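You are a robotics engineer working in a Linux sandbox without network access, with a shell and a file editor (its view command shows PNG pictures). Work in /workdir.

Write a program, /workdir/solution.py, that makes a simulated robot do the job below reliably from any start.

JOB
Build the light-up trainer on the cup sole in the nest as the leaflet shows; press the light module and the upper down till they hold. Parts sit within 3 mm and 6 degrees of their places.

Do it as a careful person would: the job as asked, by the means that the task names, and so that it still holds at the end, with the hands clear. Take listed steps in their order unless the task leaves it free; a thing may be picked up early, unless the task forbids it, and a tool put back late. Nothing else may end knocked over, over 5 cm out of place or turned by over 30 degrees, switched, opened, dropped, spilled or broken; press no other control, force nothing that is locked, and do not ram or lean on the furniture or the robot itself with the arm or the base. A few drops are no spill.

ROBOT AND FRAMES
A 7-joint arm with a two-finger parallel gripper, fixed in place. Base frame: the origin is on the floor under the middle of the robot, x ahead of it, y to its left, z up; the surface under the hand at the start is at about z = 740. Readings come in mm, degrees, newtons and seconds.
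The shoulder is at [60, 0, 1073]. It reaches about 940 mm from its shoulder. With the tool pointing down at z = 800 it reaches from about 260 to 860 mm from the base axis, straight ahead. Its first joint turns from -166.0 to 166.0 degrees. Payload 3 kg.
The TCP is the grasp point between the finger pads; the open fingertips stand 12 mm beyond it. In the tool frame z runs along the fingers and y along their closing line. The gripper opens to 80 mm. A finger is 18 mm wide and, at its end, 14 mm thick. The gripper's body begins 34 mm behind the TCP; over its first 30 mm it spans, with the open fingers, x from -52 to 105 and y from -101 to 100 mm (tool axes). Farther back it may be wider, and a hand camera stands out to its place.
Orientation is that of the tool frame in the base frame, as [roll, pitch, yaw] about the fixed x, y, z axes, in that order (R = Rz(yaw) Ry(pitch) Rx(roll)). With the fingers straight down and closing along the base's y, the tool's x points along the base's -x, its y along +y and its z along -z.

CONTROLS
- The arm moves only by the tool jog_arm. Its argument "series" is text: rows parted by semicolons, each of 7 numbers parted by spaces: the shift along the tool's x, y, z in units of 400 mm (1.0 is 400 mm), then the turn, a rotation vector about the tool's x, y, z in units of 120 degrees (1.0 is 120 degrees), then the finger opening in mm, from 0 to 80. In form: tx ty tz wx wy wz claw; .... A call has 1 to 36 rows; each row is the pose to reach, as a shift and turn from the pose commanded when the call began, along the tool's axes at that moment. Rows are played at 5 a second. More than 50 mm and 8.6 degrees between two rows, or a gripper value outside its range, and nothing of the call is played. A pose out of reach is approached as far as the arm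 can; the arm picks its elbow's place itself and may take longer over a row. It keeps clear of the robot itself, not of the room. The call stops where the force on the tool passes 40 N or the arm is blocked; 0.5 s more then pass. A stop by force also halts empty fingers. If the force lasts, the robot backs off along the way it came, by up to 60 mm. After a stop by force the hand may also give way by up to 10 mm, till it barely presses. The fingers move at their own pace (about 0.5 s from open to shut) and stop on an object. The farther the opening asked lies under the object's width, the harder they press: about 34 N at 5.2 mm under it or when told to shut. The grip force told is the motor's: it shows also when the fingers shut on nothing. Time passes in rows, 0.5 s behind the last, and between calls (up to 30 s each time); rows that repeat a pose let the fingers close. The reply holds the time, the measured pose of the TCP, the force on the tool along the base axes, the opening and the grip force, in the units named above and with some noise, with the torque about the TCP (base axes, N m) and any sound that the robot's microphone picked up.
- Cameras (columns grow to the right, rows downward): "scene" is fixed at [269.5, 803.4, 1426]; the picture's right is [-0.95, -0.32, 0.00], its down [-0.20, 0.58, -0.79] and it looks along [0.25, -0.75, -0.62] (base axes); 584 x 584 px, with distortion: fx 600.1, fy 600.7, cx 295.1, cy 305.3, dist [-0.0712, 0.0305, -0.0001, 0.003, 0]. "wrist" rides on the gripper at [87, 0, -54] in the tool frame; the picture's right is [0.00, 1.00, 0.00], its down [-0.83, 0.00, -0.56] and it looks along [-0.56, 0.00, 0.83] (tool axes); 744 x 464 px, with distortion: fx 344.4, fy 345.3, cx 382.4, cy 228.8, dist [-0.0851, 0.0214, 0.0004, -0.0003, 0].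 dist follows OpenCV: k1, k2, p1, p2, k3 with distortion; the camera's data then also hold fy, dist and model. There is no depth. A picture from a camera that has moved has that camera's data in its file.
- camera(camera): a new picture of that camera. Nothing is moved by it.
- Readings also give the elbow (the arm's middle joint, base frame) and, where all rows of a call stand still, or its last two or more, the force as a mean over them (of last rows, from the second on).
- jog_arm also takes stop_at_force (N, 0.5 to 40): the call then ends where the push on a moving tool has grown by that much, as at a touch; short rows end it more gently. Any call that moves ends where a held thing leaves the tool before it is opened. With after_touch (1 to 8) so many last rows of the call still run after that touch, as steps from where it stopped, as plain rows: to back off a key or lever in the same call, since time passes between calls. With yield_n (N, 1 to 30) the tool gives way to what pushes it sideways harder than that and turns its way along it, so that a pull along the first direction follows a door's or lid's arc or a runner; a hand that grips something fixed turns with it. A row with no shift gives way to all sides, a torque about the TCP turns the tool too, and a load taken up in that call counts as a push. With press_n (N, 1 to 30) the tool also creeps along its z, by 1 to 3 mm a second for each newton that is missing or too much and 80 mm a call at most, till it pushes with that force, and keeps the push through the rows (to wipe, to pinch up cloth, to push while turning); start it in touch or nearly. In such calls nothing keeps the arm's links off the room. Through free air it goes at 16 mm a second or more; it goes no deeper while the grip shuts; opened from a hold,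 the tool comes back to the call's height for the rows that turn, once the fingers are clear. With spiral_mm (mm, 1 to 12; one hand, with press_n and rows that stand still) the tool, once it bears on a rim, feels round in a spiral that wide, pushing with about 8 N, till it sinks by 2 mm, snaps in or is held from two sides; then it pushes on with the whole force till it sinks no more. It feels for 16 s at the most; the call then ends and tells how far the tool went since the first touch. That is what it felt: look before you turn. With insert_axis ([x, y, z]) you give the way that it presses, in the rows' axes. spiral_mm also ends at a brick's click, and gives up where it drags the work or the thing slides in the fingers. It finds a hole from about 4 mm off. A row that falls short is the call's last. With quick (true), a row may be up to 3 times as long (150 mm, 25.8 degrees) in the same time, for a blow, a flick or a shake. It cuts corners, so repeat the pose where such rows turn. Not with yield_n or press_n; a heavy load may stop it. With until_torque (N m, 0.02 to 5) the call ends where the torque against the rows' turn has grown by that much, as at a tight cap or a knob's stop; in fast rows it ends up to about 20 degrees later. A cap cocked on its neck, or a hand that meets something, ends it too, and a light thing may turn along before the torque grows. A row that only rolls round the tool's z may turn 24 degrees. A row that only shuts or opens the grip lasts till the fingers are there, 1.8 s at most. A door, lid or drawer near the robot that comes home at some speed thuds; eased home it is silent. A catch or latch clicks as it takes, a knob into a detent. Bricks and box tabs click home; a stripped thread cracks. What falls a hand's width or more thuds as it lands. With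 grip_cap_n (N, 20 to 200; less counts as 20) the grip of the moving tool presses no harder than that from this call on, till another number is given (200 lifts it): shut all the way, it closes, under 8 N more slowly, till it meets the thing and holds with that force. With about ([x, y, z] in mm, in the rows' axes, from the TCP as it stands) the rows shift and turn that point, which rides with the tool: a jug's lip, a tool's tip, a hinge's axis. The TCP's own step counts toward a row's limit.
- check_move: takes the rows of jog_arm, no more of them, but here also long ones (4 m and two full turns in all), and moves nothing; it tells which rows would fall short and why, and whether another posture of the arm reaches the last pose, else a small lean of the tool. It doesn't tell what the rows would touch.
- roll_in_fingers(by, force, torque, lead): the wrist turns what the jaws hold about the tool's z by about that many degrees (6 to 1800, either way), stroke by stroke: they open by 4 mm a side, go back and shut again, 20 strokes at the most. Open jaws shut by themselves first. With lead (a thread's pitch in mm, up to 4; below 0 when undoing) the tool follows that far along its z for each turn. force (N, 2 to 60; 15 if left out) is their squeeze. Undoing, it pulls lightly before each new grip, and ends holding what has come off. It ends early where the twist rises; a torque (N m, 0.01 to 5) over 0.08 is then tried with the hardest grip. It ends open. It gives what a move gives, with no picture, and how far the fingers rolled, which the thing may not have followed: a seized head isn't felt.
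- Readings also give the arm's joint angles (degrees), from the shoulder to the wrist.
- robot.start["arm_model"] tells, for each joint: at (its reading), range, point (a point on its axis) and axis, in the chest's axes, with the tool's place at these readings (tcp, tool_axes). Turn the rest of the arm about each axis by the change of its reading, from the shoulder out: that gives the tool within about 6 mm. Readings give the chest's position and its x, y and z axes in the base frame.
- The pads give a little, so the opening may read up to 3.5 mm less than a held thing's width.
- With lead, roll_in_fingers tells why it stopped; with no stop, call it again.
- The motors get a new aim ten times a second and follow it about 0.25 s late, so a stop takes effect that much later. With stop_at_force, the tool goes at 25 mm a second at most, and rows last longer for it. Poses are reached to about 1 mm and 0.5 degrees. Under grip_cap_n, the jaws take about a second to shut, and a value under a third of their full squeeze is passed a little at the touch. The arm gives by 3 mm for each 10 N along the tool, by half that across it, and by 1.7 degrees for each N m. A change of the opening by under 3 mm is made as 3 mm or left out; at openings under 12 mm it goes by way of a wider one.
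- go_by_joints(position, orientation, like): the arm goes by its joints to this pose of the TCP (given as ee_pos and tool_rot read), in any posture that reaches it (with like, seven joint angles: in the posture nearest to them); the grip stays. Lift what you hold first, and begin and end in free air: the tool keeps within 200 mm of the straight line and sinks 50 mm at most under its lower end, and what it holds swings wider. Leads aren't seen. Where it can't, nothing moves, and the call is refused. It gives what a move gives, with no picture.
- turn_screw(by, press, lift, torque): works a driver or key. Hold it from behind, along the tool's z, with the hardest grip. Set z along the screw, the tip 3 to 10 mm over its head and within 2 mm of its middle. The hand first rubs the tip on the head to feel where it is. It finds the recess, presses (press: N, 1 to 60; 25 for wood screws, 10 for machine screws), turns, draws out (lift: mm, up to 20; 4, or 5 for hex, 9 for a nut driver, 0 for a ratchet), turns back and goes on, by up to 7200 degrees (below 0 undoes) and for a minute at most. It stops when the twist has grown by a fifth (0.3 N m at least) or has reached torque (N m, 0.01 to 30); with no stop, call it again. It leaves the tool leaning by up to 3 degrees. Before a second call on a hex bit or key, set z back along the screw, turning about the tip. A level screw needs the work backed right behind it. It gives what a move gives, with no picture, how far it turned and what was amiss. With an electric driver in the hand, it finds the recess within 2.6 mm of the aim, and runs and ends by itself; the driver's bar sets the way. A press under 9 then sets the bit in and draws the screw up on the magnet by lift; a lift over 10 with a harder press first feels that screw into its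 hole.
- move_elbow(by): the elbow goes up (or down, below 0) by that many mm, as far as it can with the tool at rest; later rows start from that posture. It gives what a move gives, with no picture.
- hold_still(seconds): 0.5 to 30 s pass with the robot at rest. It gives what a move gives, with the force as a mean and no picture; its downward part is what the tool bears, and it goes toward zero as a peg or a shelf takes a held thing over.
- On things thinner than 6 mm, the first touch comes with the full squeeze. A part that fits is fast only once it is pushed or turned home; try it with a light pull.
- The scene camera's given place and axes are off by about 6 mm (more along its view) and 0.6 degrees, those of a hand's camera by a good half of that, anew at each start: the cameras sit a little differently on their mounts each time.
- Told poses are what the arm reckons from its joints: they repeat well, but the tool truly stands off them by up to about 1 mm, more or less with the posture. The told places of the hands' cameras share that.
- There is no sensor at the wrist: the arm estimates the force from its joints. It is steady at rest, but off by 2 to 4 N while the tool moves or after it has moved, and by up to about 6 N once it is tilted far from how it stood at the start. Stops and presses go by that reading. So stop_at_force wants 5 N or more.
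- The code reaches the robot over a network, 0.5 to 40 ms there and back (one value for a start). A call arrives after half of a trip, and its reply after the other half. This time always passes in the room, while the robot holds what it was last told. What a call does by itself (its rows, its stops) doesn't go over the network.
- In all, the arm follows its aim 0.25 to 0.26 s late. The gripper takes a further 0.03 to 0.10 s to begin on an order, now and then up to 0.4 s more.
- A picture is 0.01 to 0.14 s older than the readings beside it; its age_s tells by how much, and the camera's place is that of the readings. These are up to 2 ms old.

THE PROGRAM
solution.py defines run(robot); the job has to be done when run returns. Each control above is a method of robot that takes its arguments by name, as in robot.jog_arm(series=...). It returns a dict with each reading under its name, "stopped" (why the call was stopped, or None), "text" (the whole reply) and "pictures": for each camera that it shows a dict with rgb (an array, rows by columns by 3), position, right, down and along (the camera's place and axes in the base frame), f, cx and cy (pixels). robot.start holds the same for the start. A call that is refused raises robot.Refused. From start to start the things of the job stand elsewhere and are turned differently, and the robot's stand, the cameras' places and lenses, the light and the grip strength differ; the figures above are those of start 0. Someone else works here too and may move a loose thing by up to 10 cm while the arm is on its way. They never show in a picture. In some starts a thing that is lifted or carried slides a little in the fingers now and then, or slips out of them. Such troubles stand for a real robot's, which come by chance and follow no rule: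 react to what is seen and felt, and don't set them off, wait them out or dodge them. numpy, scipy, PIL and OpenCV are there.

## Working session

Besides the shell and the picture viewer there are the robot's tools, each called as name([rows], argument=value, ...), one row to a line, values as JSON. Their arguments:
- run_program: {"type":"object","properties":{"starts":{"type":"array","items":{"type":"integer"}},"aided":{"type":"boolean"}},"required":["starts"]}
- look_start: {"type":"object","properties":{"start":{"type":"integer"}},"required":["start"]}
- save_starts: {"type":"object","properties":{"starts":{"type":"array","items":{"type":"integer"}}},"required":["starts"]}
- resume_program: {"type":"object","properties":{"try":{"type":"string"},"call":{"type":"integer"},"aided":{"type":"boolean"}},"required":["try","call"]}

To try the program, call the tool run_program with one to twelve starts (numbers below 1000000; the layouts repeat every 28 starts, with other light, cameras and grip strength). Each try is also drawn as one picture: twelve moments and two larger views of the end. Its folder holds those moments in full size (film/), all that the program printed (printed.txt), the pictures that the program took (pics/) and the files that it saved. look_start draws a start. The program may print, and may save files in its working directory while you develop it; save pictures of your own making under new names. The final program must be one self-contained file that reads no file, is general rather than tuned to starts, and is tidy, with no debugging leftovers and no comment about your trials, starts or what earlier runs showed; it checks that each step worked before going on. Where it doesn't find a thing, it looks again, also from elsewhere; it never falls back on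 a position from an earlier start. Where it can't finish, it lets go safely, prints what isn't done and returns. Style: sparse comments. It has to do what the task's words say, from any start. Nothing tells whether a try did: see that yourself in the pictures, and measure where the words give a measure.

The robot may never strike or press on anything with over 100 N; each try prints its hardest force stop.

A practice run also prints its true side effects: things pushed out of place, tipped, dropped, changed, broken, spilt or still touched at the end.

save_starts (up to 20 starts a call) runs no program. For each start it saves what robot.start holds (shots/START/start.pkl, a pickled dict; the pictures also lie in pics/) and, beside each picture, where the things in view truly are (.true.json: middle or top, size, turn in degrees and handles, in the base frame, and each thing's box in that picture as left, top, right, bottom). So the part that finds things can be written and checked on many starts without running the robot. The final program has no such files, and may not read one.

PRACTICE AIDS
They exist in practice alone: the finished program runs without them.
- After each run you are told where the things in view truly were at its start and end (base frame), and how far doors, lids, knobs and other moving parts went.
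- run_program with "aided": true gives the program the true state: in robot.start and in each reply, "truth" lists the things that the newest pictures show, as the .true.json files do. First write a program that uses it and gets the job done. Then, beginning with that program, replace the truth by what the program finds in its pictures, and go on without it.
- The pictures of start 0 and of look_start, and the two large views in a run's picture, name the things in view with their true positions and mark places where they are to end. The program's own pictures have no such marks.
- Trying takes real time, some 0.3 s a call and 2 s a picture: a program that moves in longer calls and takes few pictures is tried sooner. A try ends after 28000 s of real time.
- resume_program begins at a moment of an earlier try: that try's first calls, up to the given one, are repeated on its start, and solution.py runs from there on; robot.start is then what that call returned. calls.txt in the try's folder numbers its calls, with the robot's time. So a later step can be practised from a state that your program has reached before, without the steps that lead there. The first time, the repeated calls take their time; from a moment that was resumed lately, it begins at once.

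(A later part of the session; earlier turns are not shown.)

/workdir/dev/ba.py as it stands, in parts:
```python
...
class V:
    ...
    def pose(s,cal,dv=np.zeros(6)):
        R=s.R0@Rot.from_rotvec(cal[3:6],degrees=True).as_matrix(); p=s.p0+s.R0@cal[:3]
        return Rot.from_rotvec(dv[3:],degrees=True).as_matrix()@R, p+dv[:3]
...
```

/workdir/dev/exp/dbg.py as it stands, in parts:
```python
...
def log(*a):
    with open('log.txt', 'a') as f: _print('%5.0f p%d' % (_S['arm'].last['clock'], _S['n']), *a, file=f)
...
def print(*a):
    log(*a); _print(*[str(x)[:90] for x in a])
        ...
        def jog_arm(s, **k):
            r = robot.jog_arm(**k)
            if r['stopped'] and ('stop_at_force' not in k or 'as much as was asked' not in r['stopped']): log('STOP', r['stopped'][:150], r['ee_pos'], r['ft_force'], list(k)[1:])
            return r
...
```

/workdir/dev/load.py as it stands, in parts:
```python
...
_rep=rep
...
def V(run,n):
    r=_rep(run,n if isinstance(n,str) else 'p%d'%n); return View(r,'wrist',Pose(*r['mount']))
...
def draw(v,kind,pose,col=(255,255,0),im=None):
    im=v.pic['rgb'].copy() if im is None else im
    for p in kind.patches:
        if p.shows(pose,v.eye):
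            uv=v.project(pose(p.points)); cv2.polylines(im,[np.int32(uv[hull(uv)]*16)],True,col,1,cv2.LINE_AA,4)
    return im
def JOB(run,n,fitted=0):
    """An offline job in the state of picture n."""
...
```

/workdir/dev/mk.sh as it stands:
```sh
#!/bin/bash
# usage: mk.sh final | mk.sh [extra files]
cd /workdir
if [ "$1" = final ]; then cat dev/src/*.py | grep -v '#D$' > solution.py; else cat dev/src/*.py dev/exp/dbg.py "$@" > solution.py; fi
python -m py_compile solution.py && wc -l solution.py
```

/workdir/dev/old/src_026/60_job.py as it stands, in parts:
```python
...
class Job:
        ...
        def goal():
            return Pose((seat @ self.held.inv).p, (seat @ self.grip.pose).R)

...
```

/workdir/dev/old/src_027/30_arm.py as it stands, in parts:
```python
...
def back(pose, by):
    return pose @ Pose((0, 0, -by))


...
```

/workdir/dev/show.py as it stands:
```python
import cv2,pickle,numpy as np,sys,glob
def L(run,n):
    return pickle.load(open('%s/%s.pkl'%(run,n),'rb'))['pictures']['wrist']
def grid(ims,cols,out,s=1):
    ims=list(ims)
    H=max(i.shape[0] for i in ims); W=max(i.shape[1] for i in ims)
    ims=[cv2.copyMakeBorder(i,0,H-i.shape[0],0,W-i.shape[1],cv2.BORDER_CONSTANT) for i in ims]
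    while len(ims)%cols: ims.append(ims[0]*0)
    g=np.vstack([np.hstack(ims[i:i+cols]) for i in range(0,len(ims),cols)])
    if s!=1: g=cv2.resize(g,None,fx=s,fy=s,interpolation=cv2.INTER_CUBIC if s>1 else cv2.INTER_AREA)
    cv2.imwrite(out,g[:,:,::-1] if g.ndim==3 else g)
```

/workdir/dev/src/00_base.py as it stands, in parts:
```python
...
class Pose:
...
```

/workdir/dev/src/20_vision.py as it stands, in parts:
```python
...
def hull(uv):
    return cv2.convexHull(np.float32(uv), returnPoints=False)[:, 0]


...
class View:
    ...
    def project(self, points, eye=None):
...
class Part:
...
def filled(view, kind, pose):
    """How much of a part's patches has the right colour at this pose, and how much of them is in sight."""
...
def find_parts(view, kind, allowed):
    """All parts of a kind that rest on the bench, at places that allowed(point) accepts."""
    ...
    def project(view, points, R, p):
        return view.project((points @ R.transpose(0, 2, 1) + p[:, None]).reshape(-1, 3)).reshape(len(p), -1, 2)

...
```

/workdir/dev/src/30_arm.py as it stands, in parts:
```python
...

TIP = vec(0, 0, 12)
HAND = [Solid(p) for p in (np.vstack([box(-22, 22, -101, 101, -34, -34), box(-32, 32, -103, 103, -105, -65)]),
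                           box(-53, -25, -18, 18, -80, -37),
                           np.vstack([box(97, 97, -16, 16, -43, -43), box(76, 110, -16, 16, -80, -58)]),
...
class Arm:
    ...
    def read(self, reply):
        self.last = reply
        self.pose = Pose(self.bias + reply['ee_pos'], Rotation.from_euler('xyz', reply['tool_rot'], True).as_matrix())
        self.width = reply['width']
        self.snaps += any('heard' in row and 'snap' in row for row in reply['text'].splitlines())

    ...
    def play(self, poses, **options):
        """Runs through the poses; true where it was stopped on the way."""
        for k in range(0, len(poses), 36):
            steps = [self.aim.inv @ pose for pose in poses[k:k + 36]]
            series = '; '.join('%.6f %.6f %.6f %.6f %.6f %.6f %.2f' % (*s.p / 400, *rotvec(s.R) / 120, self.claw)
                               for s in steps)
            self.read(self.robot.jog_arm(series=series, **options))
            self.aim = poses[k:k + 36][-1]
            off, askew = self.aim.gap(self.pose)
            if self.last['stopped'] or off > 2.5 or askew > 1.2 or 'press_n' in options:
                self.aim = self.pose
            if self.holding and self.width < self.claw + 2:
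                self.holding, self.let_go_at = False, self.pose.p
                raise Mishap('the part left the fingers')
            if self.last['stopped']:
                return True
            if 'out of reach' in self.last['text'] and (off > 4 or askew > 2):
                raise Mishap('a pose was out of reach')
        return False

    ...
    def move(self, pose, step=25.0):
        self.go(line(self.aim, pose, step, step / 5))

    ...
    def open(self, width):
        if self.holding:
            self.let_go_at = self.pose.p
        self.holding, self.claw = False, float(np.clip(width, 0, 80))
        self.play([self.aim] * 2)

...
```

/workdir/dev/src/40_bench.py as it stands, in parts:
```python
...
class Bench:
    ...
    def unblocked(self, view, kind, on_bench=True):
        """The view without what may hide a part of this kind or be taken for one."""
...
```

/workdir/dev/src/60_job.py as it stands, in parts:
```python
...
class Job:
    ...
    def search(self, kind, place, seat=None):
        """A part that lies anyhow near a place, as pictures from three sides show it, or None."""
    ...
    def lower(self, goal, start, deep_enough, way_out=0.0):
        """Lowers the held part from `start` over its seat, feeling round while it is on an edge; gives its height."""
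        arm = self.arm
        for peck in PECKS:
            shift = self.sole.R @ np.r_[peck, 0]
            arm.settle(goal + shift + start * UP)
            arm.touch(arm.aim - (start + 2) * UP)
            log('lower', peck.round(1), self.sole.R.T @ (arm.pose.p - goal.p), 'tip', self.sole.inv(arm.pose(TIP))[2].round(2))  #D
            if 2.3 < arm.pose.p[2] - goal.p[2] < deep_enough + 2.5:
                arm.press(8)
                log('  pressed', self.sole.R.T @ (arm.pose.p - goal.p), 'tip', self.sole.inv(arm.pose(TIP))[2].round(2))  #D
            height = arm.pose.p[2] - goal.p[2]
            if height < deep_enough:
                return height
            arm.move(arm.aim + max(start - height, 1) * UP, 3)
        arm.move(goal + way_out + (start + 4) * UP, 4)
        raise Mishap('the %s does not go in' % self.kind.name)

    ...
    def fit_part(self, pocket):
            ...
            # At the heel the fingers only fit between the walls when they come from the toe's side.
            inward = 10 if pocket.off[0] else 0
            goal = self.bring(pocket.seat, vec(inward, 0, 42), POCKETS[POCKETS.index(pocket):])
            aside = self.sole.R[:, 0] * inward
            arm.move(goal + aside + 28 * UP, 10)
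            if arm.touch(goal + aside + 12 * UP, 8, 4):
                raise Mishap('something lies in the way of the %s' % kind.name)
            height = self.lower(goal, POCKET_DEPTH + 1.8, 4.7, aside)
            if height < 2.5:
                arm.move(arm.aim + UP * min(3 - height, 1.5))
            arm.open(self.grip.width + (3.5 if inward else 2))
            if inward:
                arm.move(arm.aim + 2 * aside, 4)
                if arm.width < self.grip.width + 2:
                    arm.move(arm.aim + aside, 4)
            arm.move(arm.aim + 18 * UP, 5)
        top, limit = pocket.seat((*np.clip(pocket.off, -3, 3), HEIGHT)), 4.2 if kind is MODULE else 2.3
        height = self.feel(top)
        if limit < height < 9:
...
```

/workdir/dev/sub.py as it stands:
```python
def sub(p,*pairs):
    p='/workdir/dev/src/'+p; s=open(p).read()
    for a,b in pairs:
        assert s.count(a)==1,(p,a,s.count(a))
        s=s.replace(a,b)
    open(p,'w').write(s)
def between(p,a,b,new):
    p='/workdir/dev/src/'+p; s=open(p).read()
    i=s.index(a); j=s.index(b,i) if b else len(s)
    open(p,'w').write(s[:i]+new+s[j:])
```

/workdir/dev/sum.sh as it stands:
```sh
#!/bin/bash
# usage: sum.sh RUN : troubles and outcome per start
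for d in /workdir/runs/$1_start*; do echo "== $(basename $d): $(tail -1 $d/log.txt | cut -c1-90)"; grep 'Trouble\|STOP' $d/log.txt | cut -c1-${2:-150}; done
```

```bash
cd /workdir; cat dev/st2.py; python - <<'EOF'
import glob,re,collections,numpy as np
np.set_printoptions(suppress=True,precision=1,linewidth=220)
H=collections.defaultdict(list)
for f in sorted(glob.glob('/workdir/runs/04[168]_*/log.txt')):
    last=None
    for l in open(f):
        m=re.search(r'(lower|pressed) .*\[(.*)\] tip (\S+)',l)
        if m: last=(float(m[2].split()[-1]),float(m[3]))
        m=re.search(r'felt \[(.*)\]',l)
        if m and last: H[tuple(round(float(x)) for x in m[1].split())].append(last); last=None
for k,v in H.items(): print(k,'\n  h  ',np.array(v)[:,0],'\n  tip',np.array(v)[:,1])
EOF
```

```text
import sys,glob,re,collections
D=collections.defaultdict(list)
for pat in sys.argv[1:]:
  for f in sorted(glob.glob('/workdir/runs/%s_start*/log.txt'%pat)):
    cur=[]
    for l in open(f):
        if ' hover ' in l: cur=[]
        m=re.search(r'(lower \[.*?\]|pressed) \[(.*?)\]',l)
        if m: cur.append(('p' if m[1]=='pressed' else '')+'%.1f'%float(m[2].split()[2]))
        m=re.search(r'felt \[(.*?)\].* (\S+)$',l)
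        if m and cur:
            D[' '.join(m[1].split()[:2])].append('/'.join(cur[:7])+('!' if float(m[2])>3.6 else '')); cur=[]
for k,v in D.items(): print(k,':',' '.join(v),'\n')
(-86, 0, 8) 
  h   [-1.  -0.1 -1.  -1.5 -0.4  2.  -1.  -1.3 -0.9 -1.2 -1.1 -0.2 -0.8 -0.9  1.1 -0.3 -0.5] 
  tip [3.5 4.4 3.8 3.1 4.1 7.1 3.4 3.2 3.6 3.1 3.2 4.5 4.3 3.2 5.9 4.5 4.3]
(-64, 16, 8) 
  h   [3.  3.  2.9 2.7 2.8 2.5 2.7 2.  2.5 2.8 2.4 2.2 2.6 2.8 3.  3.1 1.9] 
  tip [7.7 7.9 7.  7.  7.  7.  7.2 6.4 7.1 7.2 6.6 7.4 7.1 7.3 7.1 7.4 5.4]
(-64, -16, 8) 
  h   [2.6 2.9 3.2 1.8 2.4 2.5 2.7 2.9 3.1 2.9 2.8 2.9 2.9 2.9 2.1 3.3 1.9] 
  tip [7.1 7.8 7.  6.8 7.  7.2 7.4 6.7 7.1 7.3 6.8 7.8 7.3 7.3 6.7 7.4 5.9]
(-27, 22, 8) 
  h   [3.2 3.7 2.3 3.7 3.  2.7 2.9 2.6 2.5 2.1 3.  1.7 2.5 2.8 1.5 2.7 2.1] 
  tip [7.4 8.3 6.5 8.  7.1 7.  7.5 7.1 7.1 8.4 7.6 6.9 7.4 7.4 6.7 7.1 5.4]
(-27, -22, 8) 
  h   [2.6 3.5 2.3 2.3 2.8 2.6 2.3 2.5 2.5 2.  3.1 2.3 2.5 2.2 2.3 2.5 2. ] 
  tip [6.8 8.7 6.5 6.5 7.  7.4 7.4 6.5 7.  6.7 7.1 7.2 7.2 7.2 6.6 6.9 5.8]
(-29, 0, 8) 
  h   [1.8 2.  1.3 1.3 1.3 0.4 1.3 1.5 2.1 1.7 1.4 2.  1.7 2.5 1.6 2.1 2.3] 
  tip [6.3 7.7 5.6 6.  5.8 4.9 6.4 5.7 6.5 6.3 5.2 7.2 6.1 7.  5.8 6.4 5.5]
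(9, 0, 8) 
  h   [-0.3 -1.4  0.  -0.9  0.  -0.6 -0.2 -0.5  0.4 -0.6 -0.2 -0.3  0.4 -0.3  4.4 -0.1  0.9] 
  tip [4.3 3.7 4.5 3.4 4.4 4.1 5.  3.8 4.8 3.9 3.6 5.3 4.9 4.3 8.6 4.8 4.2]
(44, 20, 8) 
  h   [ 0.8 -0.  -1.3 -1.6 -0.8 -1.6 -1.6 -0.9 -0.5 -0.1 -0.3 -1.  -0.7 -1.5 -0.8 -1.1  0.9] 
  tip [5.3 5.3 3.1 3.  3.8 2.8 3.3 3.5 4.  4.5 3.6 4.5 4.  2.8 3.7 3.3 4.3]
(44, -16, 8) 
  h   [-1.  -1.5 -0.9 -1.6 -1.3 -1.5 -0.8 -0.8 -0.5 -0.2 -0.8 -0.9 -0.8 -0.7 -0.6 -1.4 -0.2] 
  tip [3.8 3.4 3.3 2.8 2.9 2.9 4.1 3.3 3.5 4.  3.1 4.5 4.  3.5 3.3 2.5 3.1]
(80, 4, 8) 
  h   [ 0.9  3.4 -1.  -2.4 -0.7  2.5 -1.7 -0.6 -0.9 -0.2 -0.4 -0.  -1.  -1.2 -1.1 -0.7 -0.9  0.8] 
  tip [5.1 8.2 3.5 2.2 3.6 7.  3.1 5.8 5.1 3.9 4.5 3.7 4.2 3.8 3.2 3.7 3.4 4.1]
(65, 0, 16) 
  h   [ 1.2 -0.6  0.2 -0.8  0.4 -0.7  0.1  0.7  1.   0.9  1.5  1.4  1.4 -0.1 -0.1  0.   1.6] 
  tip [10.7  9.4  9.   8.5  9.4  8.7 10.  10.2  9.8 12.1 10.1 11.6 11.4  9.9  9.9  9.7 10.4]
(-50, 0, 131) 
  h   [2.6 0.6 1.2 1.5 1.  2.1 1.7 2.  2.  2.4 2.1 2.1 2.2 2.1 1.6 2.8] 
  tip [120.7 119.3 119.  119.6 119.  120.5 119.2 119.7 120.1 119.4 121.  120.5 120.4 119.8 119.5 119.6]
```

```bash
cd /workdir; cat > solution.py <<'EOF'
def run(robot):
    def show(r): print(r['ee_pos'], r['ft_force'], r['width'], '|', r['text'].split('chest axes')[1].split('\n', 1)[-1][:300])
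    show(robot.start)
    show(robot.jog_arm(series='0 0 0 0 0 0 21; 0 0 0 0 0 0 21; 0 0 0 0 0 0 21'))
    for k in range(4):
        show(robot.jog_arm(series='0 0 -0.0025 0 0 0 21; 0 0 -0.0025 0 0 0 21; 0 0 -0.0025 0 0 0 21'))
EOF
```

```text
(no output)
```

resume_program(try="047_start207", call=205, aided=true)

```text
start 207: the program ran to its end; ended at 300 s after 5 calls; force stops 0; side effects: lt pod0 is still touched; lt bar0 is still touched; picture: runs/055_start207/film.png
truly, at the start (base frame, mm): heel pod middle [720.0, 134.0, 747.0], turned 16.0 degrees; heel pod middle [494.0, 317.0, 747.0], turned -148.0 degrees; heel pod middle [618.0, 500.0, 747.0], turned -136.0 degrees; forefoot pod middle [681.0, 219.0, 747.0], turned -99.0 degrees; forefoot pod middle [556.0, 43.0, 747.0], turned -151.0 degrees; light bar middle [508.0, 206.0, 747.0], turned 135.0 degrees; light bar middle [429.0, 386.0, 747.0], turned 146.0 degrees; arch support middle [709.0, 431.0, 747.0], turned -14.0 degrees; toe pad middle [710.0, 352.0, 748.0], turned 40.0 degrees; midsole middle [198.0, 476.0, 744.0], turned 82.0 degrees; light module middle [643.0, 277.0, 747.0], turned 8.0 degrees; lasted upper middle [413.0, 684.0, 774.0], turned 120.0 degrees; cup sole middle [505.0, 429.0, 766.0], turned -45.0 degrees
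truly, at the end (base frame, mm): heel pod middle [448.0, 464.0, 762.0], turned 57.0 degrees; heel pod middle [470.0, 486.0, 762.0], turned -126.0 degrees; heel pod middle [441.0, 492.0, 762.0], turned -126.0 degrees; forefoot pod middle [681.0, 219.0, 747.0], turned -99.0 degrees; forefoot pod middle [556.0, 43.0, 747.0], turned -151.0 degrees; light bar middle [468.0, 431.0, 765.0], turned 135.0 degrees; light bar middle [503.0, 466.0, 762.0], turned 136.0 degrees; arch support middle [709.0, 431.0, 747.0], turned -14.0 degrees; toe pad middle [710.0, 352.0, 748.0], turned 40.0 degrees; midsole middle [198.0, 476.0, 744.0], turned 82.0 degrees; light module middle [643.0, 277.0, 747.0], turned 8.0 degrees; lasted upper middle [413.0, 684.0, 774.0], turned 120.0 degrees; cup sole middle [505.0, 430.0, 766.0], turned -45.0 degrees; leaflet middle [727.0, 657.0, 873.0], turned -45.0 degrees
[470.5, 432.7, 779.8] [-2.7, -3.2, 7.4] 28.6 | : [[1.0, 0.0, 0.0001], [0.0, 1.0, 0.0001], [-0.0001, -0.0001, 1.0]]
[470.5, 432.7, 779.7] [-2.7, -3.1, 7.2] 28.6 | : [[1.0, 0.0, 0.0001], [0.0, 1.0, 0.0001], [-0.0001, -0.0001, 1.0]]
[470.5, 432.7, 779.6] [-2.7, -3.1, 7.1] 28.6 | : [[1.0, 0.0, 0.0001], [0.0, 1.0, 0.0001], [-0.0001, -0.0001, 1.0]]
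[470.5, 432.7, 780.1] [-0.9, -1.9, 4.1] 28.6 | : [[1.0, 0.0, 0.0001], [0.0, 1.0, 0.0001], [-0.0001, -0.0001, 1.0]]
[470.4, 432.6, 780.3] [0.3, -1.2, 3.0] 28.6 | : [[1.0, 0.0, 0.0], [0.0, 1.0, 0.0001], [0.0, -0.0001, 1.0]]
[470.2, 432.9, 780.7] [0.3, -1.0, 1.1] 28.6 | : [[1.0, 0.0, 0.0], [0.0, 1.0, 0.0], [0.0, 0.0, 1.0]]
```

```bash
cd /workdir; cat > dev/e.py <<'EOF'
exec(open('/workdir/dev/sub.py').read())
sub('30_arm.py',
("""            if self.last['stopped'] or off > 2.5 or askew > 1.2 or 'press_n' in options:
                self.aim = self.pose
""","""            if 'press_n' in options and not self.last['stopped']:
                self.aim = back(self.pose, -GIVE * options['press_n'])
            elif self.last['stopped'] or off > 2.5 or askew > 1.2:
                self.aim = self.pose
"""),
("TIP = vec(0, 0, 12)\n","TIP = vec(0, 0, 12)\nGIVE = 0.35  # mm for each newton along the tool\n"))
sub('60_job.py',
("""            if height < 2.5:
                arm.move(arm.aim + UP * min(3 - height, 1.5))
""","""            arm.move(arm.aim + UP * (arm.pose.p[2] - arm.aim.p[2] + np.clip(3.4 - height, 0, 1)))
            log('  release', round(arm.pose.p[2] - goal.p[2], 1), arm.last['ft_force'])  #D
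"""),
("            arm.move(arm.aim + max(start - height, 1) * UP, 3)\n","            arm.move(arm.pose + max(start - height, 1) * UP, 3)\n"))
EOF
python dev/e.py; grep -n 'press(\|press_n' dev/src/*.py | cut -c1-140; dev/mk.sh
```

```text
dev/src/30_arm.py:155:            if 'press_n' in options and not self.last['stopped']:
dev/src/30_arm.py:156:                self.aim = back(self.pose, -GIVE * options['press_n'])
dev/src/30_arm.py:195:    def press(self, force):
dev/src/30_arm.py:196:        self.play([self.aim] * 6, press_n=force)
dev/src/30_arm.py:216:                with suppress(Mishap):
dev/src/60_job.py:165:            with suppress(Mishap):
dev/src/60_job.py:461:                arm.press(8)
dev/src/60_job.py:491:            self.arm.press(force)
dev/src/60_job.py:540:            arm.play([arm.aim + shift for shift in CIRCLES], press_n=5)
dev/src/60_job.py:595:        with suppress(Mishap, self.robot.Refused):
dev/src/60_job.py:598:        with suppress(Mishap, self.robot.Refused):
1893 solution.py
```

run_program(starts=[303,304,305,306,307,308,309,310,311,324,325,326], aided=true)

```text
start 303: the program ran to its end; ended at 805 s after 549 calls; force stops 0; side effects: none; picture: runs/056_start303/film.png
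truly, at the start (base frame, mm): heel pod middle [543.0, 577.0, 747.0], turned -15.0 degrees; heel pod middle [647.0, 330.0, 747.0], turned 73.0 degrees; heel pod middle [399.0, 384.0, 747.0], turned -145.0 degrees; forefoot pod middle [411.0, 268.0, 747.0], turned -129.0 degrees; forefoot pod middle [262.0, 408.0, 747.0], turned -21.0 degrees; light bar middle [615.0, 410.0, 747.0], turned 168.0 degrees; light bar middle [688.0, 428.0, 747.0], turned -122.0 degrees; arch support middle [598.0, 550.0, 747.0], turned 23.0 degrees; toe pad middle [450.0, 353.0, 748.0], turned -17.0 degrees; midsole middle [120.0, 514.0, 744.0], turned 67.0 degrees; light module middle [730.0, 350.0, 747.0], turned 166.0 degrees; lasted upper middle [349.0, 738.0, 773.0], turned 133.0 degrees
truly, at the end (base frame, mm): lasted upper middle [434.0, 501.0, 836.0], turned -45.0 degrees; cup sole middle [434.0, 500.0, 766.0], turned -45.0 degrees; leaflet middle [657.0, 727.0, 873.0], turned -45.0 degrees
Trouble: the part left the fingers
The trainer is built.

start 304: the program ran to its end; ended at 916 s after 586 calls; force stops 0; side effects: none; picture: runs/056_start304/film.png
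truly, at the start (base frame, mm): heel pod middle [489.0, 362.0, 747.0], turned -176.0 degrees; heel pod middle [605.0, 607.0, 747.0], turned 46.0 degrees; heel pod middle [672.0, 486.0, 747.0], turned 171.0 degrees; forefoot pod middle [365.0, 343.0, 747.0], turned -76.0 degrees; forefoot pod middle [716.0, 97.0, 747.0], turned -18.0 degrees; light bar middle [658.0, 242.0, 747.0], turned 143.0 degrees; light bar middle [593.0, 258.0, 747.0], turned 41.0 degrees; arch support middle [719.0, 344.0, 747.0], turned -53.0 degrees; toe pad middle [808.0, 396.0, 748.0], turned -167.0 degrees; midsole middle [121.0, 608.0, 744.0], turned -122.0 degrees; light module middle [466.0, 281.0, 747.0], turned 154.0 degrees; lasted upper middle [446.0, 764.0, 774.0], turned 134.0 degrees; cup sole middle [505.0, 500.0, 766.0], turned -45.0 degrees
truly, at the end (base frame, mm): lasted upper middle [504.0, 501.0, 836.0], turned -46.0 degrees; cup sole middle [505.0, 500.0, 766.0], turned -45.0 degrees; leaflet middle [727.0, 727.0, 873.0], turned -45.0 degrees
Trouble: the part left the fingers
The trainer is built.

start 305: the program ran to its end; ended at 724 s after 493 calls; force stops 0; side effects: none; picture: runs/056_start305/film.png
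truly, at the start (base frame, mm): heel pod middle [849.0, 91.0, 747.0], turned 77.0 degrees; heel pod middle [807.0, 30.0, 747.0], turned 67.0 degrees; heel pod middle [842.0, -183.0, 747.0], turned -173.0 degrees; forefoot pod middle [547.0, 66.0, 747.0], turned -131.0 degrees; forefoot pod middle [662.0, -101.0, 747.0], turned -106.0 degrees; light bar middle [802.0, 197.0, 747.0], turned -162.0 degrees; light bar middle [603.0, -125.0, 747.0], turned 161.0 degrees; arch support middle [540.0, -223.0, 747.0], turned -148.0 degrees; toe pad middle [777.0, -63.0, 748.0], turned 84.0 degrees; midsole middle [465.0, 381.0, 744.0], turned -48.0 degrees; light module middle [559.0, -77.0, 747.0], turned -127.0 degrees; lasted upper middle [747.0, 396.0, 774.0], turned -60.0 degrees
truly, at the end (base frame, mm): lasted upper middle [661.0, 97.0, 836.0], turned -90.0 degrees; cup sole middle [661.0, 97.0, 766.0], turned -90.0 degrees; leaflet middle [979.0, 100.0, 873.0], turned -90.0 degrees
The trainer is built.

start 306: the program ran to its end; ended at 769 s after 525 calls; force stops 0; side effects: none; picture: runs/056_start306/film.png
truly, at the start (base frame, mm): heel pod middle [699.0, 371.0, 747.0], turned 147.0 degrees; heel pod middle [350.0, 315.0, 747.0], turned 52.0 degrees; heel pod middle [715.0, 257.0, 747.0], turned -117.0 degrees; forefoot pod middle [609.0, 289.0, 747.0], turned -124.0 degrees; forefoot pod middle [651.0, 262.0, 747.0], turned 133.0 degrees; light bar middle [775.0, 393.0, 747.0], turned -51.0 degrees; light bar middle [548.0, 562.0, 747.0], turned -78.0 degrees; arch support middle [664.0, 470.0, 747.0], turned -91.0 degrees; toe pad middle [820.0, 255.0, 748.0], turned -136.0 degrees; midsole middle [252.0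, 565.0, 744.0], turned -173.0 degrees; light module middle [540.0, 229.0, 747.0], turned -30.0 degrees; lasted upper middle [396.0, 693.0, 774.0], turned -48.0 degrees; cup sole middle [505.0, 429.0, 766.0], turned -45.0 degrees
truly, at the end (base frame, mm): lasted upper middle [505.0, 430.0, 836.0], turned -45.0 degrees; cup sole middle [505.0, 429.0, 766.0], turned -45.0 degrees; leaflet middle [739.0, 644.0, 873.0], turned -46.0 degrees
Trouble: the light bar is not where it was seen
The trainer is built.

start 307: the program ran to its end; ended at 822 s after 538 calls; force stops 0; side effects: none; picture: runs/056_start307/film.png
truly, at the start (base frame, mm): heel pod middle [675.0, 503.0, 747.0], turned 100.0 degrees; heel pod middle [574.0, 378.0, 747.0], turned -180.0 degrees; heel pod middle [652.0, 161.0, 747.0], turned -139.0 degrees; forefoot pod middle [281.0, 498.0, 747.0], turned -29.0 degrees; forefoot pod middle [336.0, 437.0, 747.0], turned -134.0 degrees; light bar middle [554.0, 694.0, 747.0], turned 103.0 degrees; light bar middle [626.0, 340.0, 747.0], turned -127.0 degrees; arch support middle [723.0, 462.0, 747.0], turned -84.0 degrees; toe pad middle [409.0, 475.0, 748.0], turned 14.0 degrees; midsole middle [170.0, 573.0, 744.0], turned -144.0 degrees; light module middle [441.0, 247.0, 747.0], turned -63.0 degrees; lasted upper middle [342.0, 798.0, 774.0], turned -35.0 degrees; cup sole middle [470.0, 535.0, 766.0], turned -45.0 degrees
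truly, at the end (base frame, mm): lasted upper middle [469.0, 535.0, 836.0], turned -45.0 degrees; cup sole middle [470.0, 535.0, 766.0], turned -45.0 degrees; leaflet middle [692.0, 763.0, 873.0], turned -45.0 degrees
The trainer is built.

start 308: the program ran to its end; ended at 873 s after 586 calls; force stops 0; side effects: none; picture: runs/056_start308/film.png
truly, at the start (base frame, mm): heel pod middle [715.0, -16.0, 747.0], turned -103.0 degrees; heel pod middle [791.0, -176.0, 747.0], turned 96.0 degrees; heel pod middle [521.0, -209.0, 747.0], turned 139.0 degrees; forefoot pod middle [468.0, -222.0, 747.0], turned -56.0 degrees; forefoot pod middle [645.0, -246.0, 747.0], turned -31.0 degrees; light bar middle [589.0, -125.0, 747.0], turned 85.0 degrees; light bar middle [489.0, -314.0, 747.0], turned -155.0 degrees; arch support middle [769.0, -222.0, 747.0], turned -67.0 degrees; toe pad middle [741.0, 45.0, 748.0], turned 159.0 degrees; midsole middle [471.0, 299.0, 744.0], turned 91.0 degrees; light module middle [481.0, 123.0, 747.0], turned 67.0 degrees; lasted upper middle [675.0, 349.0, 774.0], turned 114.0 degrees; cup sole middle [611.0, 47.0, 766.0], turned -90.0 degrees
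truly, at the end (base frame, mm): lasted upper middle [611.0, 48.0, 836.0], turned -90.0 degrees; cup sole middle [611.0, 47.0, 766.0], turned -90.0 degrees; leaflet middle [932.0, 23.0, 873.0], turned -90.0 degrees
Trouble: the part left the fingers
The trainer is built.

start 309: the program ran to its end; ended at 763 s after 525 calls; force stops 0; side effects: none; picture: runs/056_start309/film.png
truly, at the start (base frame, mm): heel pod middle [584.0, 587.0, 747.0], turned -174.0 degrees; heel pod middle [597.0, 372.0, 747.0], turned 144.0 degrees; heel pod middle [431.0, 391.0, 747.0], turned -7.0 degrees; forefoot pod middle [477.0, 623.0, 747.0], turned -59.0 degrees; forefoot pod middle [640.0, 293.0, 747.0], turned 76.0 degrees; light bar middle [409.0, 345.0, 747.0], turned 162.0 degrees; light bar middle [597.0, 158.0, 747.0], turned -170.0 degrees; arch support middle [652.0, 508.0, 747.0], turned -173.0 degrees; toe pad middle [746.0, 433.0, 748.0], turned 11.0 degrees; midsole middle [235.0, 435.0, 744.0], turned 156.0 degrees; light module middle [516.0, 289.0, 747.0], turned -69.0 degrees; lasted upper middle [299.0, 783.0, 774.0], turned 159.0 degrees
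truly, at the end (base frame, mm): lasted upper middle [469.0, 465.0, 836.0], turned -45.0 degrees; cup sole middle [470.0, 465.0, 766.0], turned -45.0 degrees; leaflet middle [692.0, 692.0, 873.0], turned -45.0 degrees
The trainer is built.

start 310: the program ran to its end; ended at 821 s after 550 calls; force stops 0; side effects: none; picture: runs/056_start310/film.png
truly, at the start (base frame, mm): heel pod middle [438.0, 263.0, 747.0], turned 116.0 degrees; heel pod middle [771.0, 217.0, 747.0], turned -154.0 degrees; heel pod middle [718.0, 314.0, 747.0], turned 145.0 degrees; forefoot pod middle [700.0, 360.0, 747.0], turned 128.0 degrees; forefoot pod middle [663.0, 150.0, 747.0], turned -36.0 degrees; light bar middle [506.0, 165.0, 747.0], turned -37.0 degrees; light bar middle [604.0, 148.0, 747.0], turned 104.0 degrees; arch support middle [812.0, 348.0, 747.0], turned 97.0 degrees; toe pad middle [820.0, 84.0, 748.0], turned -103.0 degrees; midsole middle [396.0, 741.0, 744.0], turned -120.0 degrees; light module middle [649.0, 277.0, 747.0], turned -166.0 degrees; lasted upper middle [620.0, 528.0, 774.0], turned 116.0 degrees; cup sole middle [540.0, 394.0, 766.0], turned -45.0 degrees
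truly, at the end (base frame, mm): lasted upper middle [540.0, 395.0, 836.0], turned -45.0 degrees; cup sole middle [541.0, 394.0, 766.0], turned -45.0 degrees; leaflet middle [763.0, 621.0, 873.0], turned -45.0 degrees
Trouble: the part left the fingers
The trainer is built.

start 311: the program ran to its end; ended at 872 s after 587 calls; force stops 1, the hardest at 40 N; side effects: none; picture: runs/056_start311/film.png
truly, at the start (base frame, mm): heel pod middle [826.0, -256.0, 747.0], turned -33.0 degrees; heel pod middle [452.0, 39.0, 747.0], turned -115.0 degrees; heel pod middle [765.0, -264.0, 747.0], turned 73.0 degrees; forefoot pod middle [475.0, 134.0, 747.0], turned 78.0 degrees; forefoot pod middle [746.0, 48.0, 747.0], turned 25.0 degrees; light bar middle [416.0, -356.0, 747.0], turned -146.0 degrees; light bar middle [739.0, -210.0, 747.0], turned 105.0 degrees; arch support middle [526.0, -229.0, 747.0], turned 73.0 degrees; toe pad middle [677.0, -219.0, 748.0], turned -67.0 degrees; midsole middle [533.0, 383.0, 744.0], turned 18.0 degrees; light module middle [693.0, -157.0, 747.0], turned 69.0 degrees; lasted upper middle [828.0, 422.0, 774.0], turned 149.0 degrees
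truly, at the end (base frame, mm): lasted upper middle [611.0, 47.0, 836.0], turned -90.0 degrees; cup sole middle [611.0, 47.0, 766.0], turned -90.0 degrees; leaflet middle [921.0, 58.0, 873.0], turned -89.0 degrees
Trouble: the part left the fingers
solution.py:1382: UserWarning: Gimbal lock detected. Setting third angle to zero since it is not possible to uniquely determine all angles.
  log('examine', kind.name, [(p.pose, round(p.score, 2)) for p in found if p.kind is kind])  #D
Trouble: the part left the fingers
The trainer is built.

start 324: the program ran to its end; ended at 265 s after 172 calls; force stops 0; side effects: none; picture: runs/056_start324/film.png
truly, at the start (base frame, mm): heel pod middle [612.0, 440.0, 747.0], turned 96.0 degrees; heel pod middle [625.0, 238.0, 747.0], turned 139.0 degrees; heel pod middle [595.0, 362.0, 747.0], turned 112.0 degrees; forefoot pod middle [623.0, 542.0, 747.0], turned -116.0 degrees; forefoot pod middle [546.0, 145.0, 747.0], turned -65.0 degrees; light bar middle [464.0, 625.0, 747.0], turned -42.0 degrees; light bar middle [416.0, 392.0, 747.0], turned -2.0 degrees; arch support middle [644.0, 305.0, 747.0], turned -55.0 degrees; toe pad middle [746.0, 96.0, 748.0], turned -40.0 degrees; midsole middle [203.0, 524.0, 744.0], turned -31.0 degrees; light module middle [705.0, 384.0, 747.0], turned -22.0 degrees; lasted upper middle [347.0, 837.0, 774.0], turned -167.0 degrees; cup sole middle [470.0, 465.0, 766.0], turned -45.0 degrees
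truly, at the end (base frame, mm): heel pod middle [407.0, 528.0, 762.0], turned 141.0 degrees; heel pod middle [413.0, 499.0, 762.0], turned 161.0 degrees; heel pod middle [435.0, 521.0, 762.0], turned -135.0 degrees; forefoot pod middle [623.0, 542.0, 747.0], turned -116.0 degrees; forefoot pod middle [546.0, 145.0, 747.0], turned -65.0 degrees; light bar middle [468.0, 502.0, 762.0], turned -44.0 degrees; light bar middle [416.0, 392.0, 747.0], turned -2.0 degrees; arch support middle [644.0, 305.0, 747.0], turned -55.0 degrees; toe pad middle [746.0, 96.0, 748.0], turned -40.0 degrees; midsole middle [203.0, 524.0, 744.0], turned -31.0 degrees; light module middle [705.0, 384.0, 747.0], turned -22.0 degrees; lasted upper middle [347.0, 837.0, 774.0], turned -167.0 degrees; cup sole middle [470.0, 465.0, 766.0], turned -45.0 degrees; leaflet middle [706.0, 663.0, 873.0], turned -44.0 degrees
Trouble: the heel pod is not where it was seen
Trouble: no place to look from
Trouble: no place to look from
Trouble: no place to look from
Trouble: no place to look from
Trouble: no place to look from
Trouble: no place to look from
Trouble: no place to look from
Trouble: no place to look from
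Trouble: no place to look from
Trouble: no place to look from
Trouble: no place to look from
Trouble: no place to look from
Trouble: no place to look from
Trouble: no place to look from
Trouble: no place to look from
Trouble: no place to look from
Trouble: no place to look from
Trouble: no place to look from
Not done: fitting the light bar, fitting the light module, fitting the arch support, fitti

start 325: the program ran to its end; ended at 713 s after 495 calls; force stops 0; side effects: none; picture: runs/056_start325/film.png
truly, at the start (base frame, mm): heel pod middle [495.0, 660.0, 747.0], turned 136.0 degrees; heel pod middle [319.0, 543.0, 747.0], turned 121.0 degrees; heel pod middle [554.0, 465.0, 747.0], turned -132.0 degrees; forefoot pod middle [462.0, 724.0, 747.0], turned -173.0 degrees; forefoot pod middle [600.0, 262.0, 747.0], turned 84.0 degrees; light bar middle [207.0, 536.0, 747.0], turned -91.0 degrees; light bar middle [566.0, 565.0, 747.0], turned -179.0 degrees; arch support middle [732.0, 320.0, 747.0], turned 110.0 degrees; toe pad middle [425.0, 406.0, 748.0], turned 148.0 degrees; midsole middle [62.0, 679.0, 744.0], turned -82.0 degrees; light module middle [501.0, 277.0, 747.0], turned -86.0 degrees; lasted upper middle [306.0, 794.0, 774.0], turned 6.0 degrees; cup sole middle [399.0, 606.0, 766.0], turned -45.0 degrees
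truly, at the end (base frame, mm): lasted upper middle [399.0, 607.0, 836.0], turned -45.0 degrees; cup sole middle [399.0, 606.0, 766.0], turned -45.0 degrees; leaflet middle [623.0, 828.0, 873.0], turned -44.0 degrees
The trainer is built.

start 326: the program ran to its end; ended at 782 s after 544 calls; force stops 0; side effects: none; picture: runs/056_start326/film.png
truly, at the start (base frame, mm): heel pod middle [791.0, -394.0, 747.0], turned -51.0 degrees; heel pod middle [743.0, -14.0, 747.0], turned -66.0 degrees; heel pod middle [729.0, -95.0, 747.0], turned -48.0 degrees; forefoot pod middle [677.0, -285.0, 747.0], turned 65.0 degrees; forefoot pod middle [536.0, -234.0, 747.0], turned -7.0 degrees; light bar middle [644.0, -192.0, 747.0], turned 162.0 degrees; light bar middle [768.0, -295.0, 747.0], turned -69.0 degrees; arch support middle [548.0, -468.0, 747.0], turned 66.0 degrees; toe pad middle [656.0, -392.0, 748.0], turned 5.0 degrees; midsole middle [510.0, 276.0, 744.0], turned 42.0 degrees; light module middle [347.0, -158.0, 747.0], turned 40.0 degrees; lasted upper middle [739.0, 372.0, 774.0], turned -125.0 degrees
truly, at the end (base frame, mm): lasted upper middle [611.0, -3.0, 836.0], turned -90.0 degrees; cup sole middle [611.0, -4.0, 766.0], turned -90.0 degrees; leaflet middle [927.0, -16.0, 873.0], turned -89.0 degrees
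Trouble: the light module is not where it was seen
The trainer is built.
```

```bash
cd /workdir; d=$(ls runs | tail -1 | cut -c1-3); dev/sum.sh $d 170; python dev/st2.py $d | grep -v '^$' | cut -c1-260; cat runs/${d}_*/log.txt | grep release | awk '{printf "%s ", $4}'
```

```text
== 056_start303:   805 p96 The trainer is built.
  440 p56 STOP stopped in row 15: the held thing left the tool; the commanded pose is now the measured one [479.2, 482.9, 820.3] [-0.3, -0.8, -1.0] []
  443 p56 Trouble: the part left the fingers
== 056_start304:   916 p100 The trainer is built.
   99 p18 STOP stopped in row 17: the held thing left the tool; the commanded pose is now the measured one [361.1, 633.5, 840.7] [0.6, -1.7, 0.2] []
  103 p18 Trouble: the part left the fingers
== 056_start305:   724 p82 The trainer is built.
== 056_start306:   769 p89 The trainer is built.
  217 p32 Trouble: the light bar is not where it was seen
== 056_start307:   822 p87 The trainer is built.
== 056_start308:   873 p86 The trainer is built.
  462 p59 STOP stopped in row 7: the held thing left the tool; the commanded pose is now the measured one [538.0, -131.8, 812.7] [0.5, -0.8, -1.8] []
  464 p59 Trouble: the part left the fingers
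== 056_start309:   762 p89 The trainer is built.
== 056_start310:   821 p97 The trainer is built.
  619 p74 STOP stopped in row 14: the held thing left the tool; the commanded pose is now the measured one [364.0, 597.5, 858.2] [0.7, 1.0, -2.4] []
  622 p74 Trouble: the part left the fingers
== 056_start311:   872 p102 The trainer is built.
  288 p38 STOP stopped in row 4: the force on the tool passed its limit at 40 N (the readings are from after the stop); the commanded pose is now the measured one [632.2,
  560 p67 STOP stopped in row 10: the held thing left the tool; the commanded pose is now the measured one [620.6, -45.8, 818.2] [-0.3, 0.0, -1.6] []
  562 p67 Trouble: the part left the fingers
  631 p77 STOP stopped in row 8: the held thing left the tool; the commanded pose is now the measured one [639.6, -171.8, 810.8] [0.9, 0.1, -0.1] []
  633 p77 Trouble: the part left the fingers
== 056_start324:   265 p40 Not done: fitting the light bar, fitting the light module, fitting the arch supp
   66 p17 Trouble: the heel pod is not where it was seen
  261 p40 Trouble: no place to look from
  261 p40 Trouble: no place to look from
  261 p40 Trouble: no place to look from
  261 p40 Trouble: no place to look from
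  261 p40 Trouble: no place to look from
  261 p40 Trouble: no place to look from
  261 p40 Trouble: no place to look from
  261 p40 Trouble: no place to look from
  261 p40 Trouble: no place to look from
  261 p40 Trouble: no place to look from
  261 p40 Trouble: no place to look from
  261 p40 Trouble: no place to look from
  261 p40 Trouble: no place to look from
  261 p40 Trouble: no place to look from
  261 p40 Trouble: no place to look from
  261 p40 Trouble: no place to look from
  261 p40 Trouble: no place to look from
  261 p40 Trouble: no place to look from
== 056_start325:   713 p83 The trainer is built.
== 056_start326:   782 p91 The trainer is built.
  368 p47 Trouble: the light module is not where it was seen
-86.1 0. : -0.4 -0.0 3.5/p1.1 -0.8 -0.4 -0.8 4.6/p-1.2 -1.0 0.9 -0.4 -1.1 4.1/p3.4 
-64. 15.5 : 3.3/p2.2 3.6/p3.0 3.4/p1.9 3.7/p2.6 3.5/p2.7 4.2/p2.6 3.1/p2.1 3.7/p2.3 3.8/p2.6 3.5/p2.6 3.1/p2.1 3.7/p3.2 
-64. -15.5 : 4.3/p2.5 3.7/p2.5 3.9/p2.4 3.6/p2.8 2.8/p2.0 4.1/p3.1 3.9/p3.3 4.1/p3.1 3.9/p2.7 3.6/p2.8 3.4/p2.5 3.7/p2.6 
-27. 22. : 3.1/p1.6 3.5/p2.6 4.2/p2.8 3.5/p1.7 4.1/p3.1 4.0/p2.6 3.6/p3.1 4.3/p2.8 5.7/p3.9 3.3/p2.1 5.4/p3.1 4.8/p2.9 
-27. -22. : 3.5/p2.5 4.1/p2.9 3.5/p2.4 3.6/p2.5 3.3/p2.2 5.0/p4.6 4.2/p3.0 4.1/p2.5 3.4/p1.9 3.4/p2.5 3.7/p2.9 
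-29. 0. : 2.1 2.5/p1.9 2.2 1.4 2.7/p1.6 3.0/p1.7 2.7/p1.5 2.1 6.1/p1.9 2.7/p1.3 3.1/p2.0 
9. 0. : -0.2 0.9 -0.4 -0.1 -0.5 -0.4 5.1/p-0.8 0.3 1.1 0.5 -0.7 
44. 20. : -0.9 -0.4 -0.1 -1.1 -1.2 -1.1 -0.8 -0.9 -0.9 -0.6 -1.3 
44. -16. : -0.3 -0.3 -0.0 -0.3 -0.1 -0.5 -0.5 -1.1 4.7/p-1.4 -0.6 -0.7 
80. 4.1 : -0.2 0.1 4.8/p4.0 5.4/p-0.5 -0.4 -0.8 -0.1 -0.3 -0.3 -0.4 -0.4 
65. 0. : 1.1 1.0 -0.0 0.5 -0.1 5.1/p4.8/5.4/p4.9/4.8/p4.4/4.8 0.2 0.3 0.8 0.8 0.7 
-50. 0. : 2.7/p2.2 3.0/p2.4 1.9 1.7 2.3 1.9 2.9/p2.1 2.2 2.4/p2.2 2.0 1.6 
0.8 2.6 3.2 2.5 3.2 2.9 1.2 0.1 0.5 0.5 0.7 3.6 3.4 3.2 3.5 2.1 0.8 0.4 -0.4 1.2 1.0 3.2 3.4 3.2 3.2 2.4 -0.2 0.4 0.6 4.2 -0.5 3.0 3.4 2.9 3.4 2.4 0.7 -0.2 0.6 0.7 0.3 3.3 2.6 3.6 2.8 2.5 0.0 -1.2 0.7 0.5 -0.0 3.3 3.7 3.3 4.1 2.3 0.2 -0.7 0.6 0.2 0.6 3.0 3.7 3.9 3.9 2.4 0.1 0.1 0.3 0.8 -0.2 3.3 3.5 3.3 2.9 2.3 1.4 0.2 -0.5 0.5 2.0 3.6 3.7 3.9 3.2 3.2 1.9 -0.6 -0.3 0.4 0.2 3.3 3.3 2.6 -1.1 2.9 3.4 3.5 3.0 2.2 0.5 -0.8 0.1 0.3 3.5 3.8 3.7 4.0 4.2 3.4 1.0 -0.2 0.4 0.4 
```

```bash
cd /workdir; grep -B6 -A3 'passed its limit' runs/056_start311/log.txt | cut -c1-260; echo; grep -n 'p3[6-9] \|p40 ' runs/056_start324/log.txt | head -22 | cut -c1-330; python - <<'EOF'
exec(open('/workdir/dev/load.py').read())
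r=_rep('56:324','p40'); 
for k,p,R,s in r['state']['loose']: print(k,p,round(s,2),round(Pose(p,R).tilt))
EOF
```

```text
  260 p35 examine light bar [((739.4 -210.0 740.0 | 0.0 0.0 105.1), 0.97)]
  264 p36 last look light bar (-0.4 -0.2 0.0 | 0.0 0.0 -0.0) [0.92 1.   0.74] opening 46.0
  275 p37 gripped 28.5 held (0.2 0.0 0.2 | 0.0 0.0 0.0) seen (0.6 0.0 0.9 | 0.0 -2.6 -0.0) 0.96 N 38.4
  281 p38 track [ 0.14 -0.38 -0.07] 238 0.13
  281 p38 hover light bar slide [ 0.01 -0.    0.32] -1.2 0.97 28.5 38.6
  288 p38 lower [0. 0.] [0.05 0.   5.72] tip 10.84
  288 p38 STOP stopped in row 4: the force on the tool passed its limit at 40 N (the readings are from after the stop); the commanded pose is now the measured one [632.2, 74.2, 781.6] [-0.5, -0.2, 0.8] ['press_n']
  290 p38   pressed [-0.15 -0.1   3.92] tip 9.04
  290 p38   release 3.9 [-0.3, -0.2, 0.3]
  299 p38 felt [-27.   22.    8.4] 0.37 0.17

41:  220 p36 examine light bar [((452.3 875.3 740.0 | 0.0 0.0 111.1), 0.78), ((463.6 624.9 740.0 | 0.0 0.0 137.8), 0.94)]
42:  225 p37 last look light bar (0.2 0.2 0.0 | 0.0 0.0 0.0) [0.92 1.   0.78] opening 46.0
43:  232 p38 gripped 28.8 held (0.4 0.0 0.2 | 0.0 0.0 0.0) seen (0.7 -0.0 -0.1 | 0.0 -2.2 -0.0) 0.9 N 35.4
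44:  237 p39 track [ 0.33  0.16 -0.14] 150 0.16
45:  237 p39 hover light bar slide [-0.    0.   -0.05] -0.9 0.93 28.8 35.3
46:  245 p39 lower [0. 0.] [-0.06  0.07  3.33] tip 7.66
47:  246 p39   pressed [-0.06  0.49  2.13] tip 6.46
48:  247 p39   release 2.6 [-1.2, -1.8, 3.0]
49:  257 p39 felt [-27.   22.    8.4] -0.44 -0.01
50:  261 p40 sits light bar (-1.0 0.3 0.0 | 0.0 0.0 0.9) 0.91 1.0 [('light', -28, 26, 0, 1, 0), ('cup s', 0, 2, 4, 0, 0)]
51:  261 p40 Trouble: no place to look from
52:  261 p40   at (-0.0 -27.7 104.2 | 180.0 -26.3 89.9) 0.0 None [('light', -28, 26, 0, 1, 0), ('cup s', 0, 2, 4, 0, 0)]
53:  261 p40 Trouble: no place to look from
54:  261 p40   at (-0.0 -27.7 104.2 | 180.0 -26.3 89.9) 0.0 None [('light', -28, 26, 0, 1, 0), ('cup s', 0, 2, 4, 0, 0)]
55:  261 p40 Trouble: no place to look from
56:  261 p40   at (-0.0 -27.7 104.2 | 180.0 -26.3 89.9) 0.0 None [('light', -28, 26, 0, 1, 0), ('cup s', 0, 2, 4, 0, 0)]
57:  261 p40 Trouble: no place to look from
58:  261 p40   at (-0.0 -27.7 104.2 | 180.0 -26.3 89.9) 0.0 None [('light', -28, 26, 0, 1, 0), ('cup s', 0, 2, 4, 0, 0)]
59:  261 p40 Trouble: no place to look from
60:  261 p40   at (-0.0 -27.7 104.2 | 180.0 -26.3 89.9) 0.0 None [('light', -28, 26, 0, 1, 0), ('cup s', 0, 2, 4, 0, 0)]
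61:  261 p40 Trouble: no place to look from
62:  261 p40   at (-0.0 -27.7 104.2 | 180.0 -26.3 89.9) 0.0 None [('light', -28, 26, 0, 1, 0), ('cup s', 0, 2, 4, 0, 0)]
midsole [200.89 522.27 740.  ] 1.0 0
lasted upper [359.57 779.61 780.5 ] 0.83 96
light bar [417.3  393.62 740.  ] 0.65 0
light module [706.19 383.79 740.  ] 0.95 0
arch support [644.13 305.57 740.  ] 0.85 0
forefoot pod [544.73 145.23 740.  ] 0.98 0
toe pad [745.55  93.94 740.  ] 0.93 0
forefoot pod [616.58 533.48 750.  ] 0.68 90
light bar [452.33 875.35 740.  ] 0.78 0
```

```bash
cd /workdir; python - <<'EOF'
exec(open('/workdir/dev/load.py').read())
v=V('56:324',36); im=v.pic['rgb'].copy()
r=_rep('56:324','p40'); K={k.name:k for k in KINDS}
for k,p,R,s in r['state']['loose']: im=draw(v,K[k],Pose(p,R),im=im)
uv=v.project(r['state']['leaflet']); cv2.polylines(im,[np.int32(uv[hull(uv)])],True,(0,255,0),1)
cv2.imwrite('/workdir/dev/a.png',cv2.resize(im,None,fx=1.5,fy=1.5)[...,::-1]); print(v.eye)
EOF
```

```text
(470.9 623.8 940.6 | 177.6 0.3 -120.1)
```

View /workdir/dev/a.png

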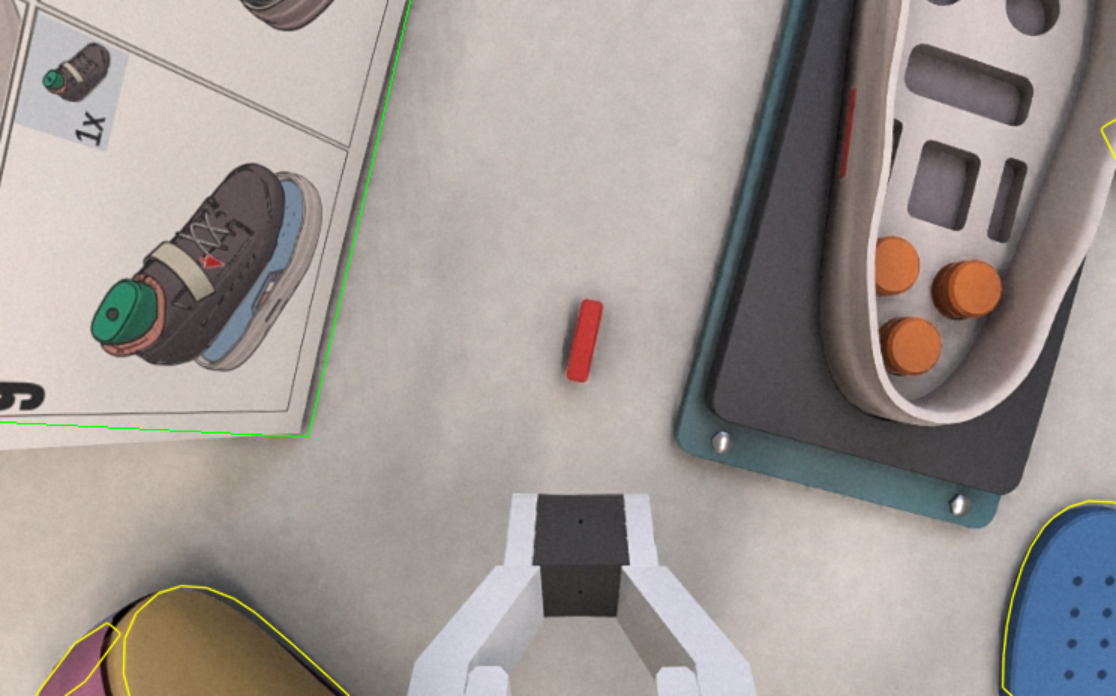

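```bash
cd /workdir; python - <<'EOF'
exec(open('/workdir/dev/load.py').read())
j=JOB('56:324',36); v=V('56:324',36)
c=j.bench.unblocked(v,BAR)
for p in find_parts(c,BAR,lambda p:True): print(p.pose,p.score,filled(c,BAR,p.pose),v.project(p.middle))
print([(p.kind.name,p.pose) for p in j.bench.loose if p.kind is UPPER])
EOF
```

```text
(452.3 875.3 740.0 | 0.0 0.0 111.1) 0.7752747252740781 (np.float64(0.96), np.float64(0.5208333333333334)) [[ 53.01 441.72]]
(463.6 624.9 740.0 | 0.0 0.0 137.8) 0.937077504851896 (np.float64(1.0), np.float64(1.0)) [[388.92 226.37]]
[('lasted upper', (359.6 779.6 780.5 | 96.0 -5.4 -167.3))]
```

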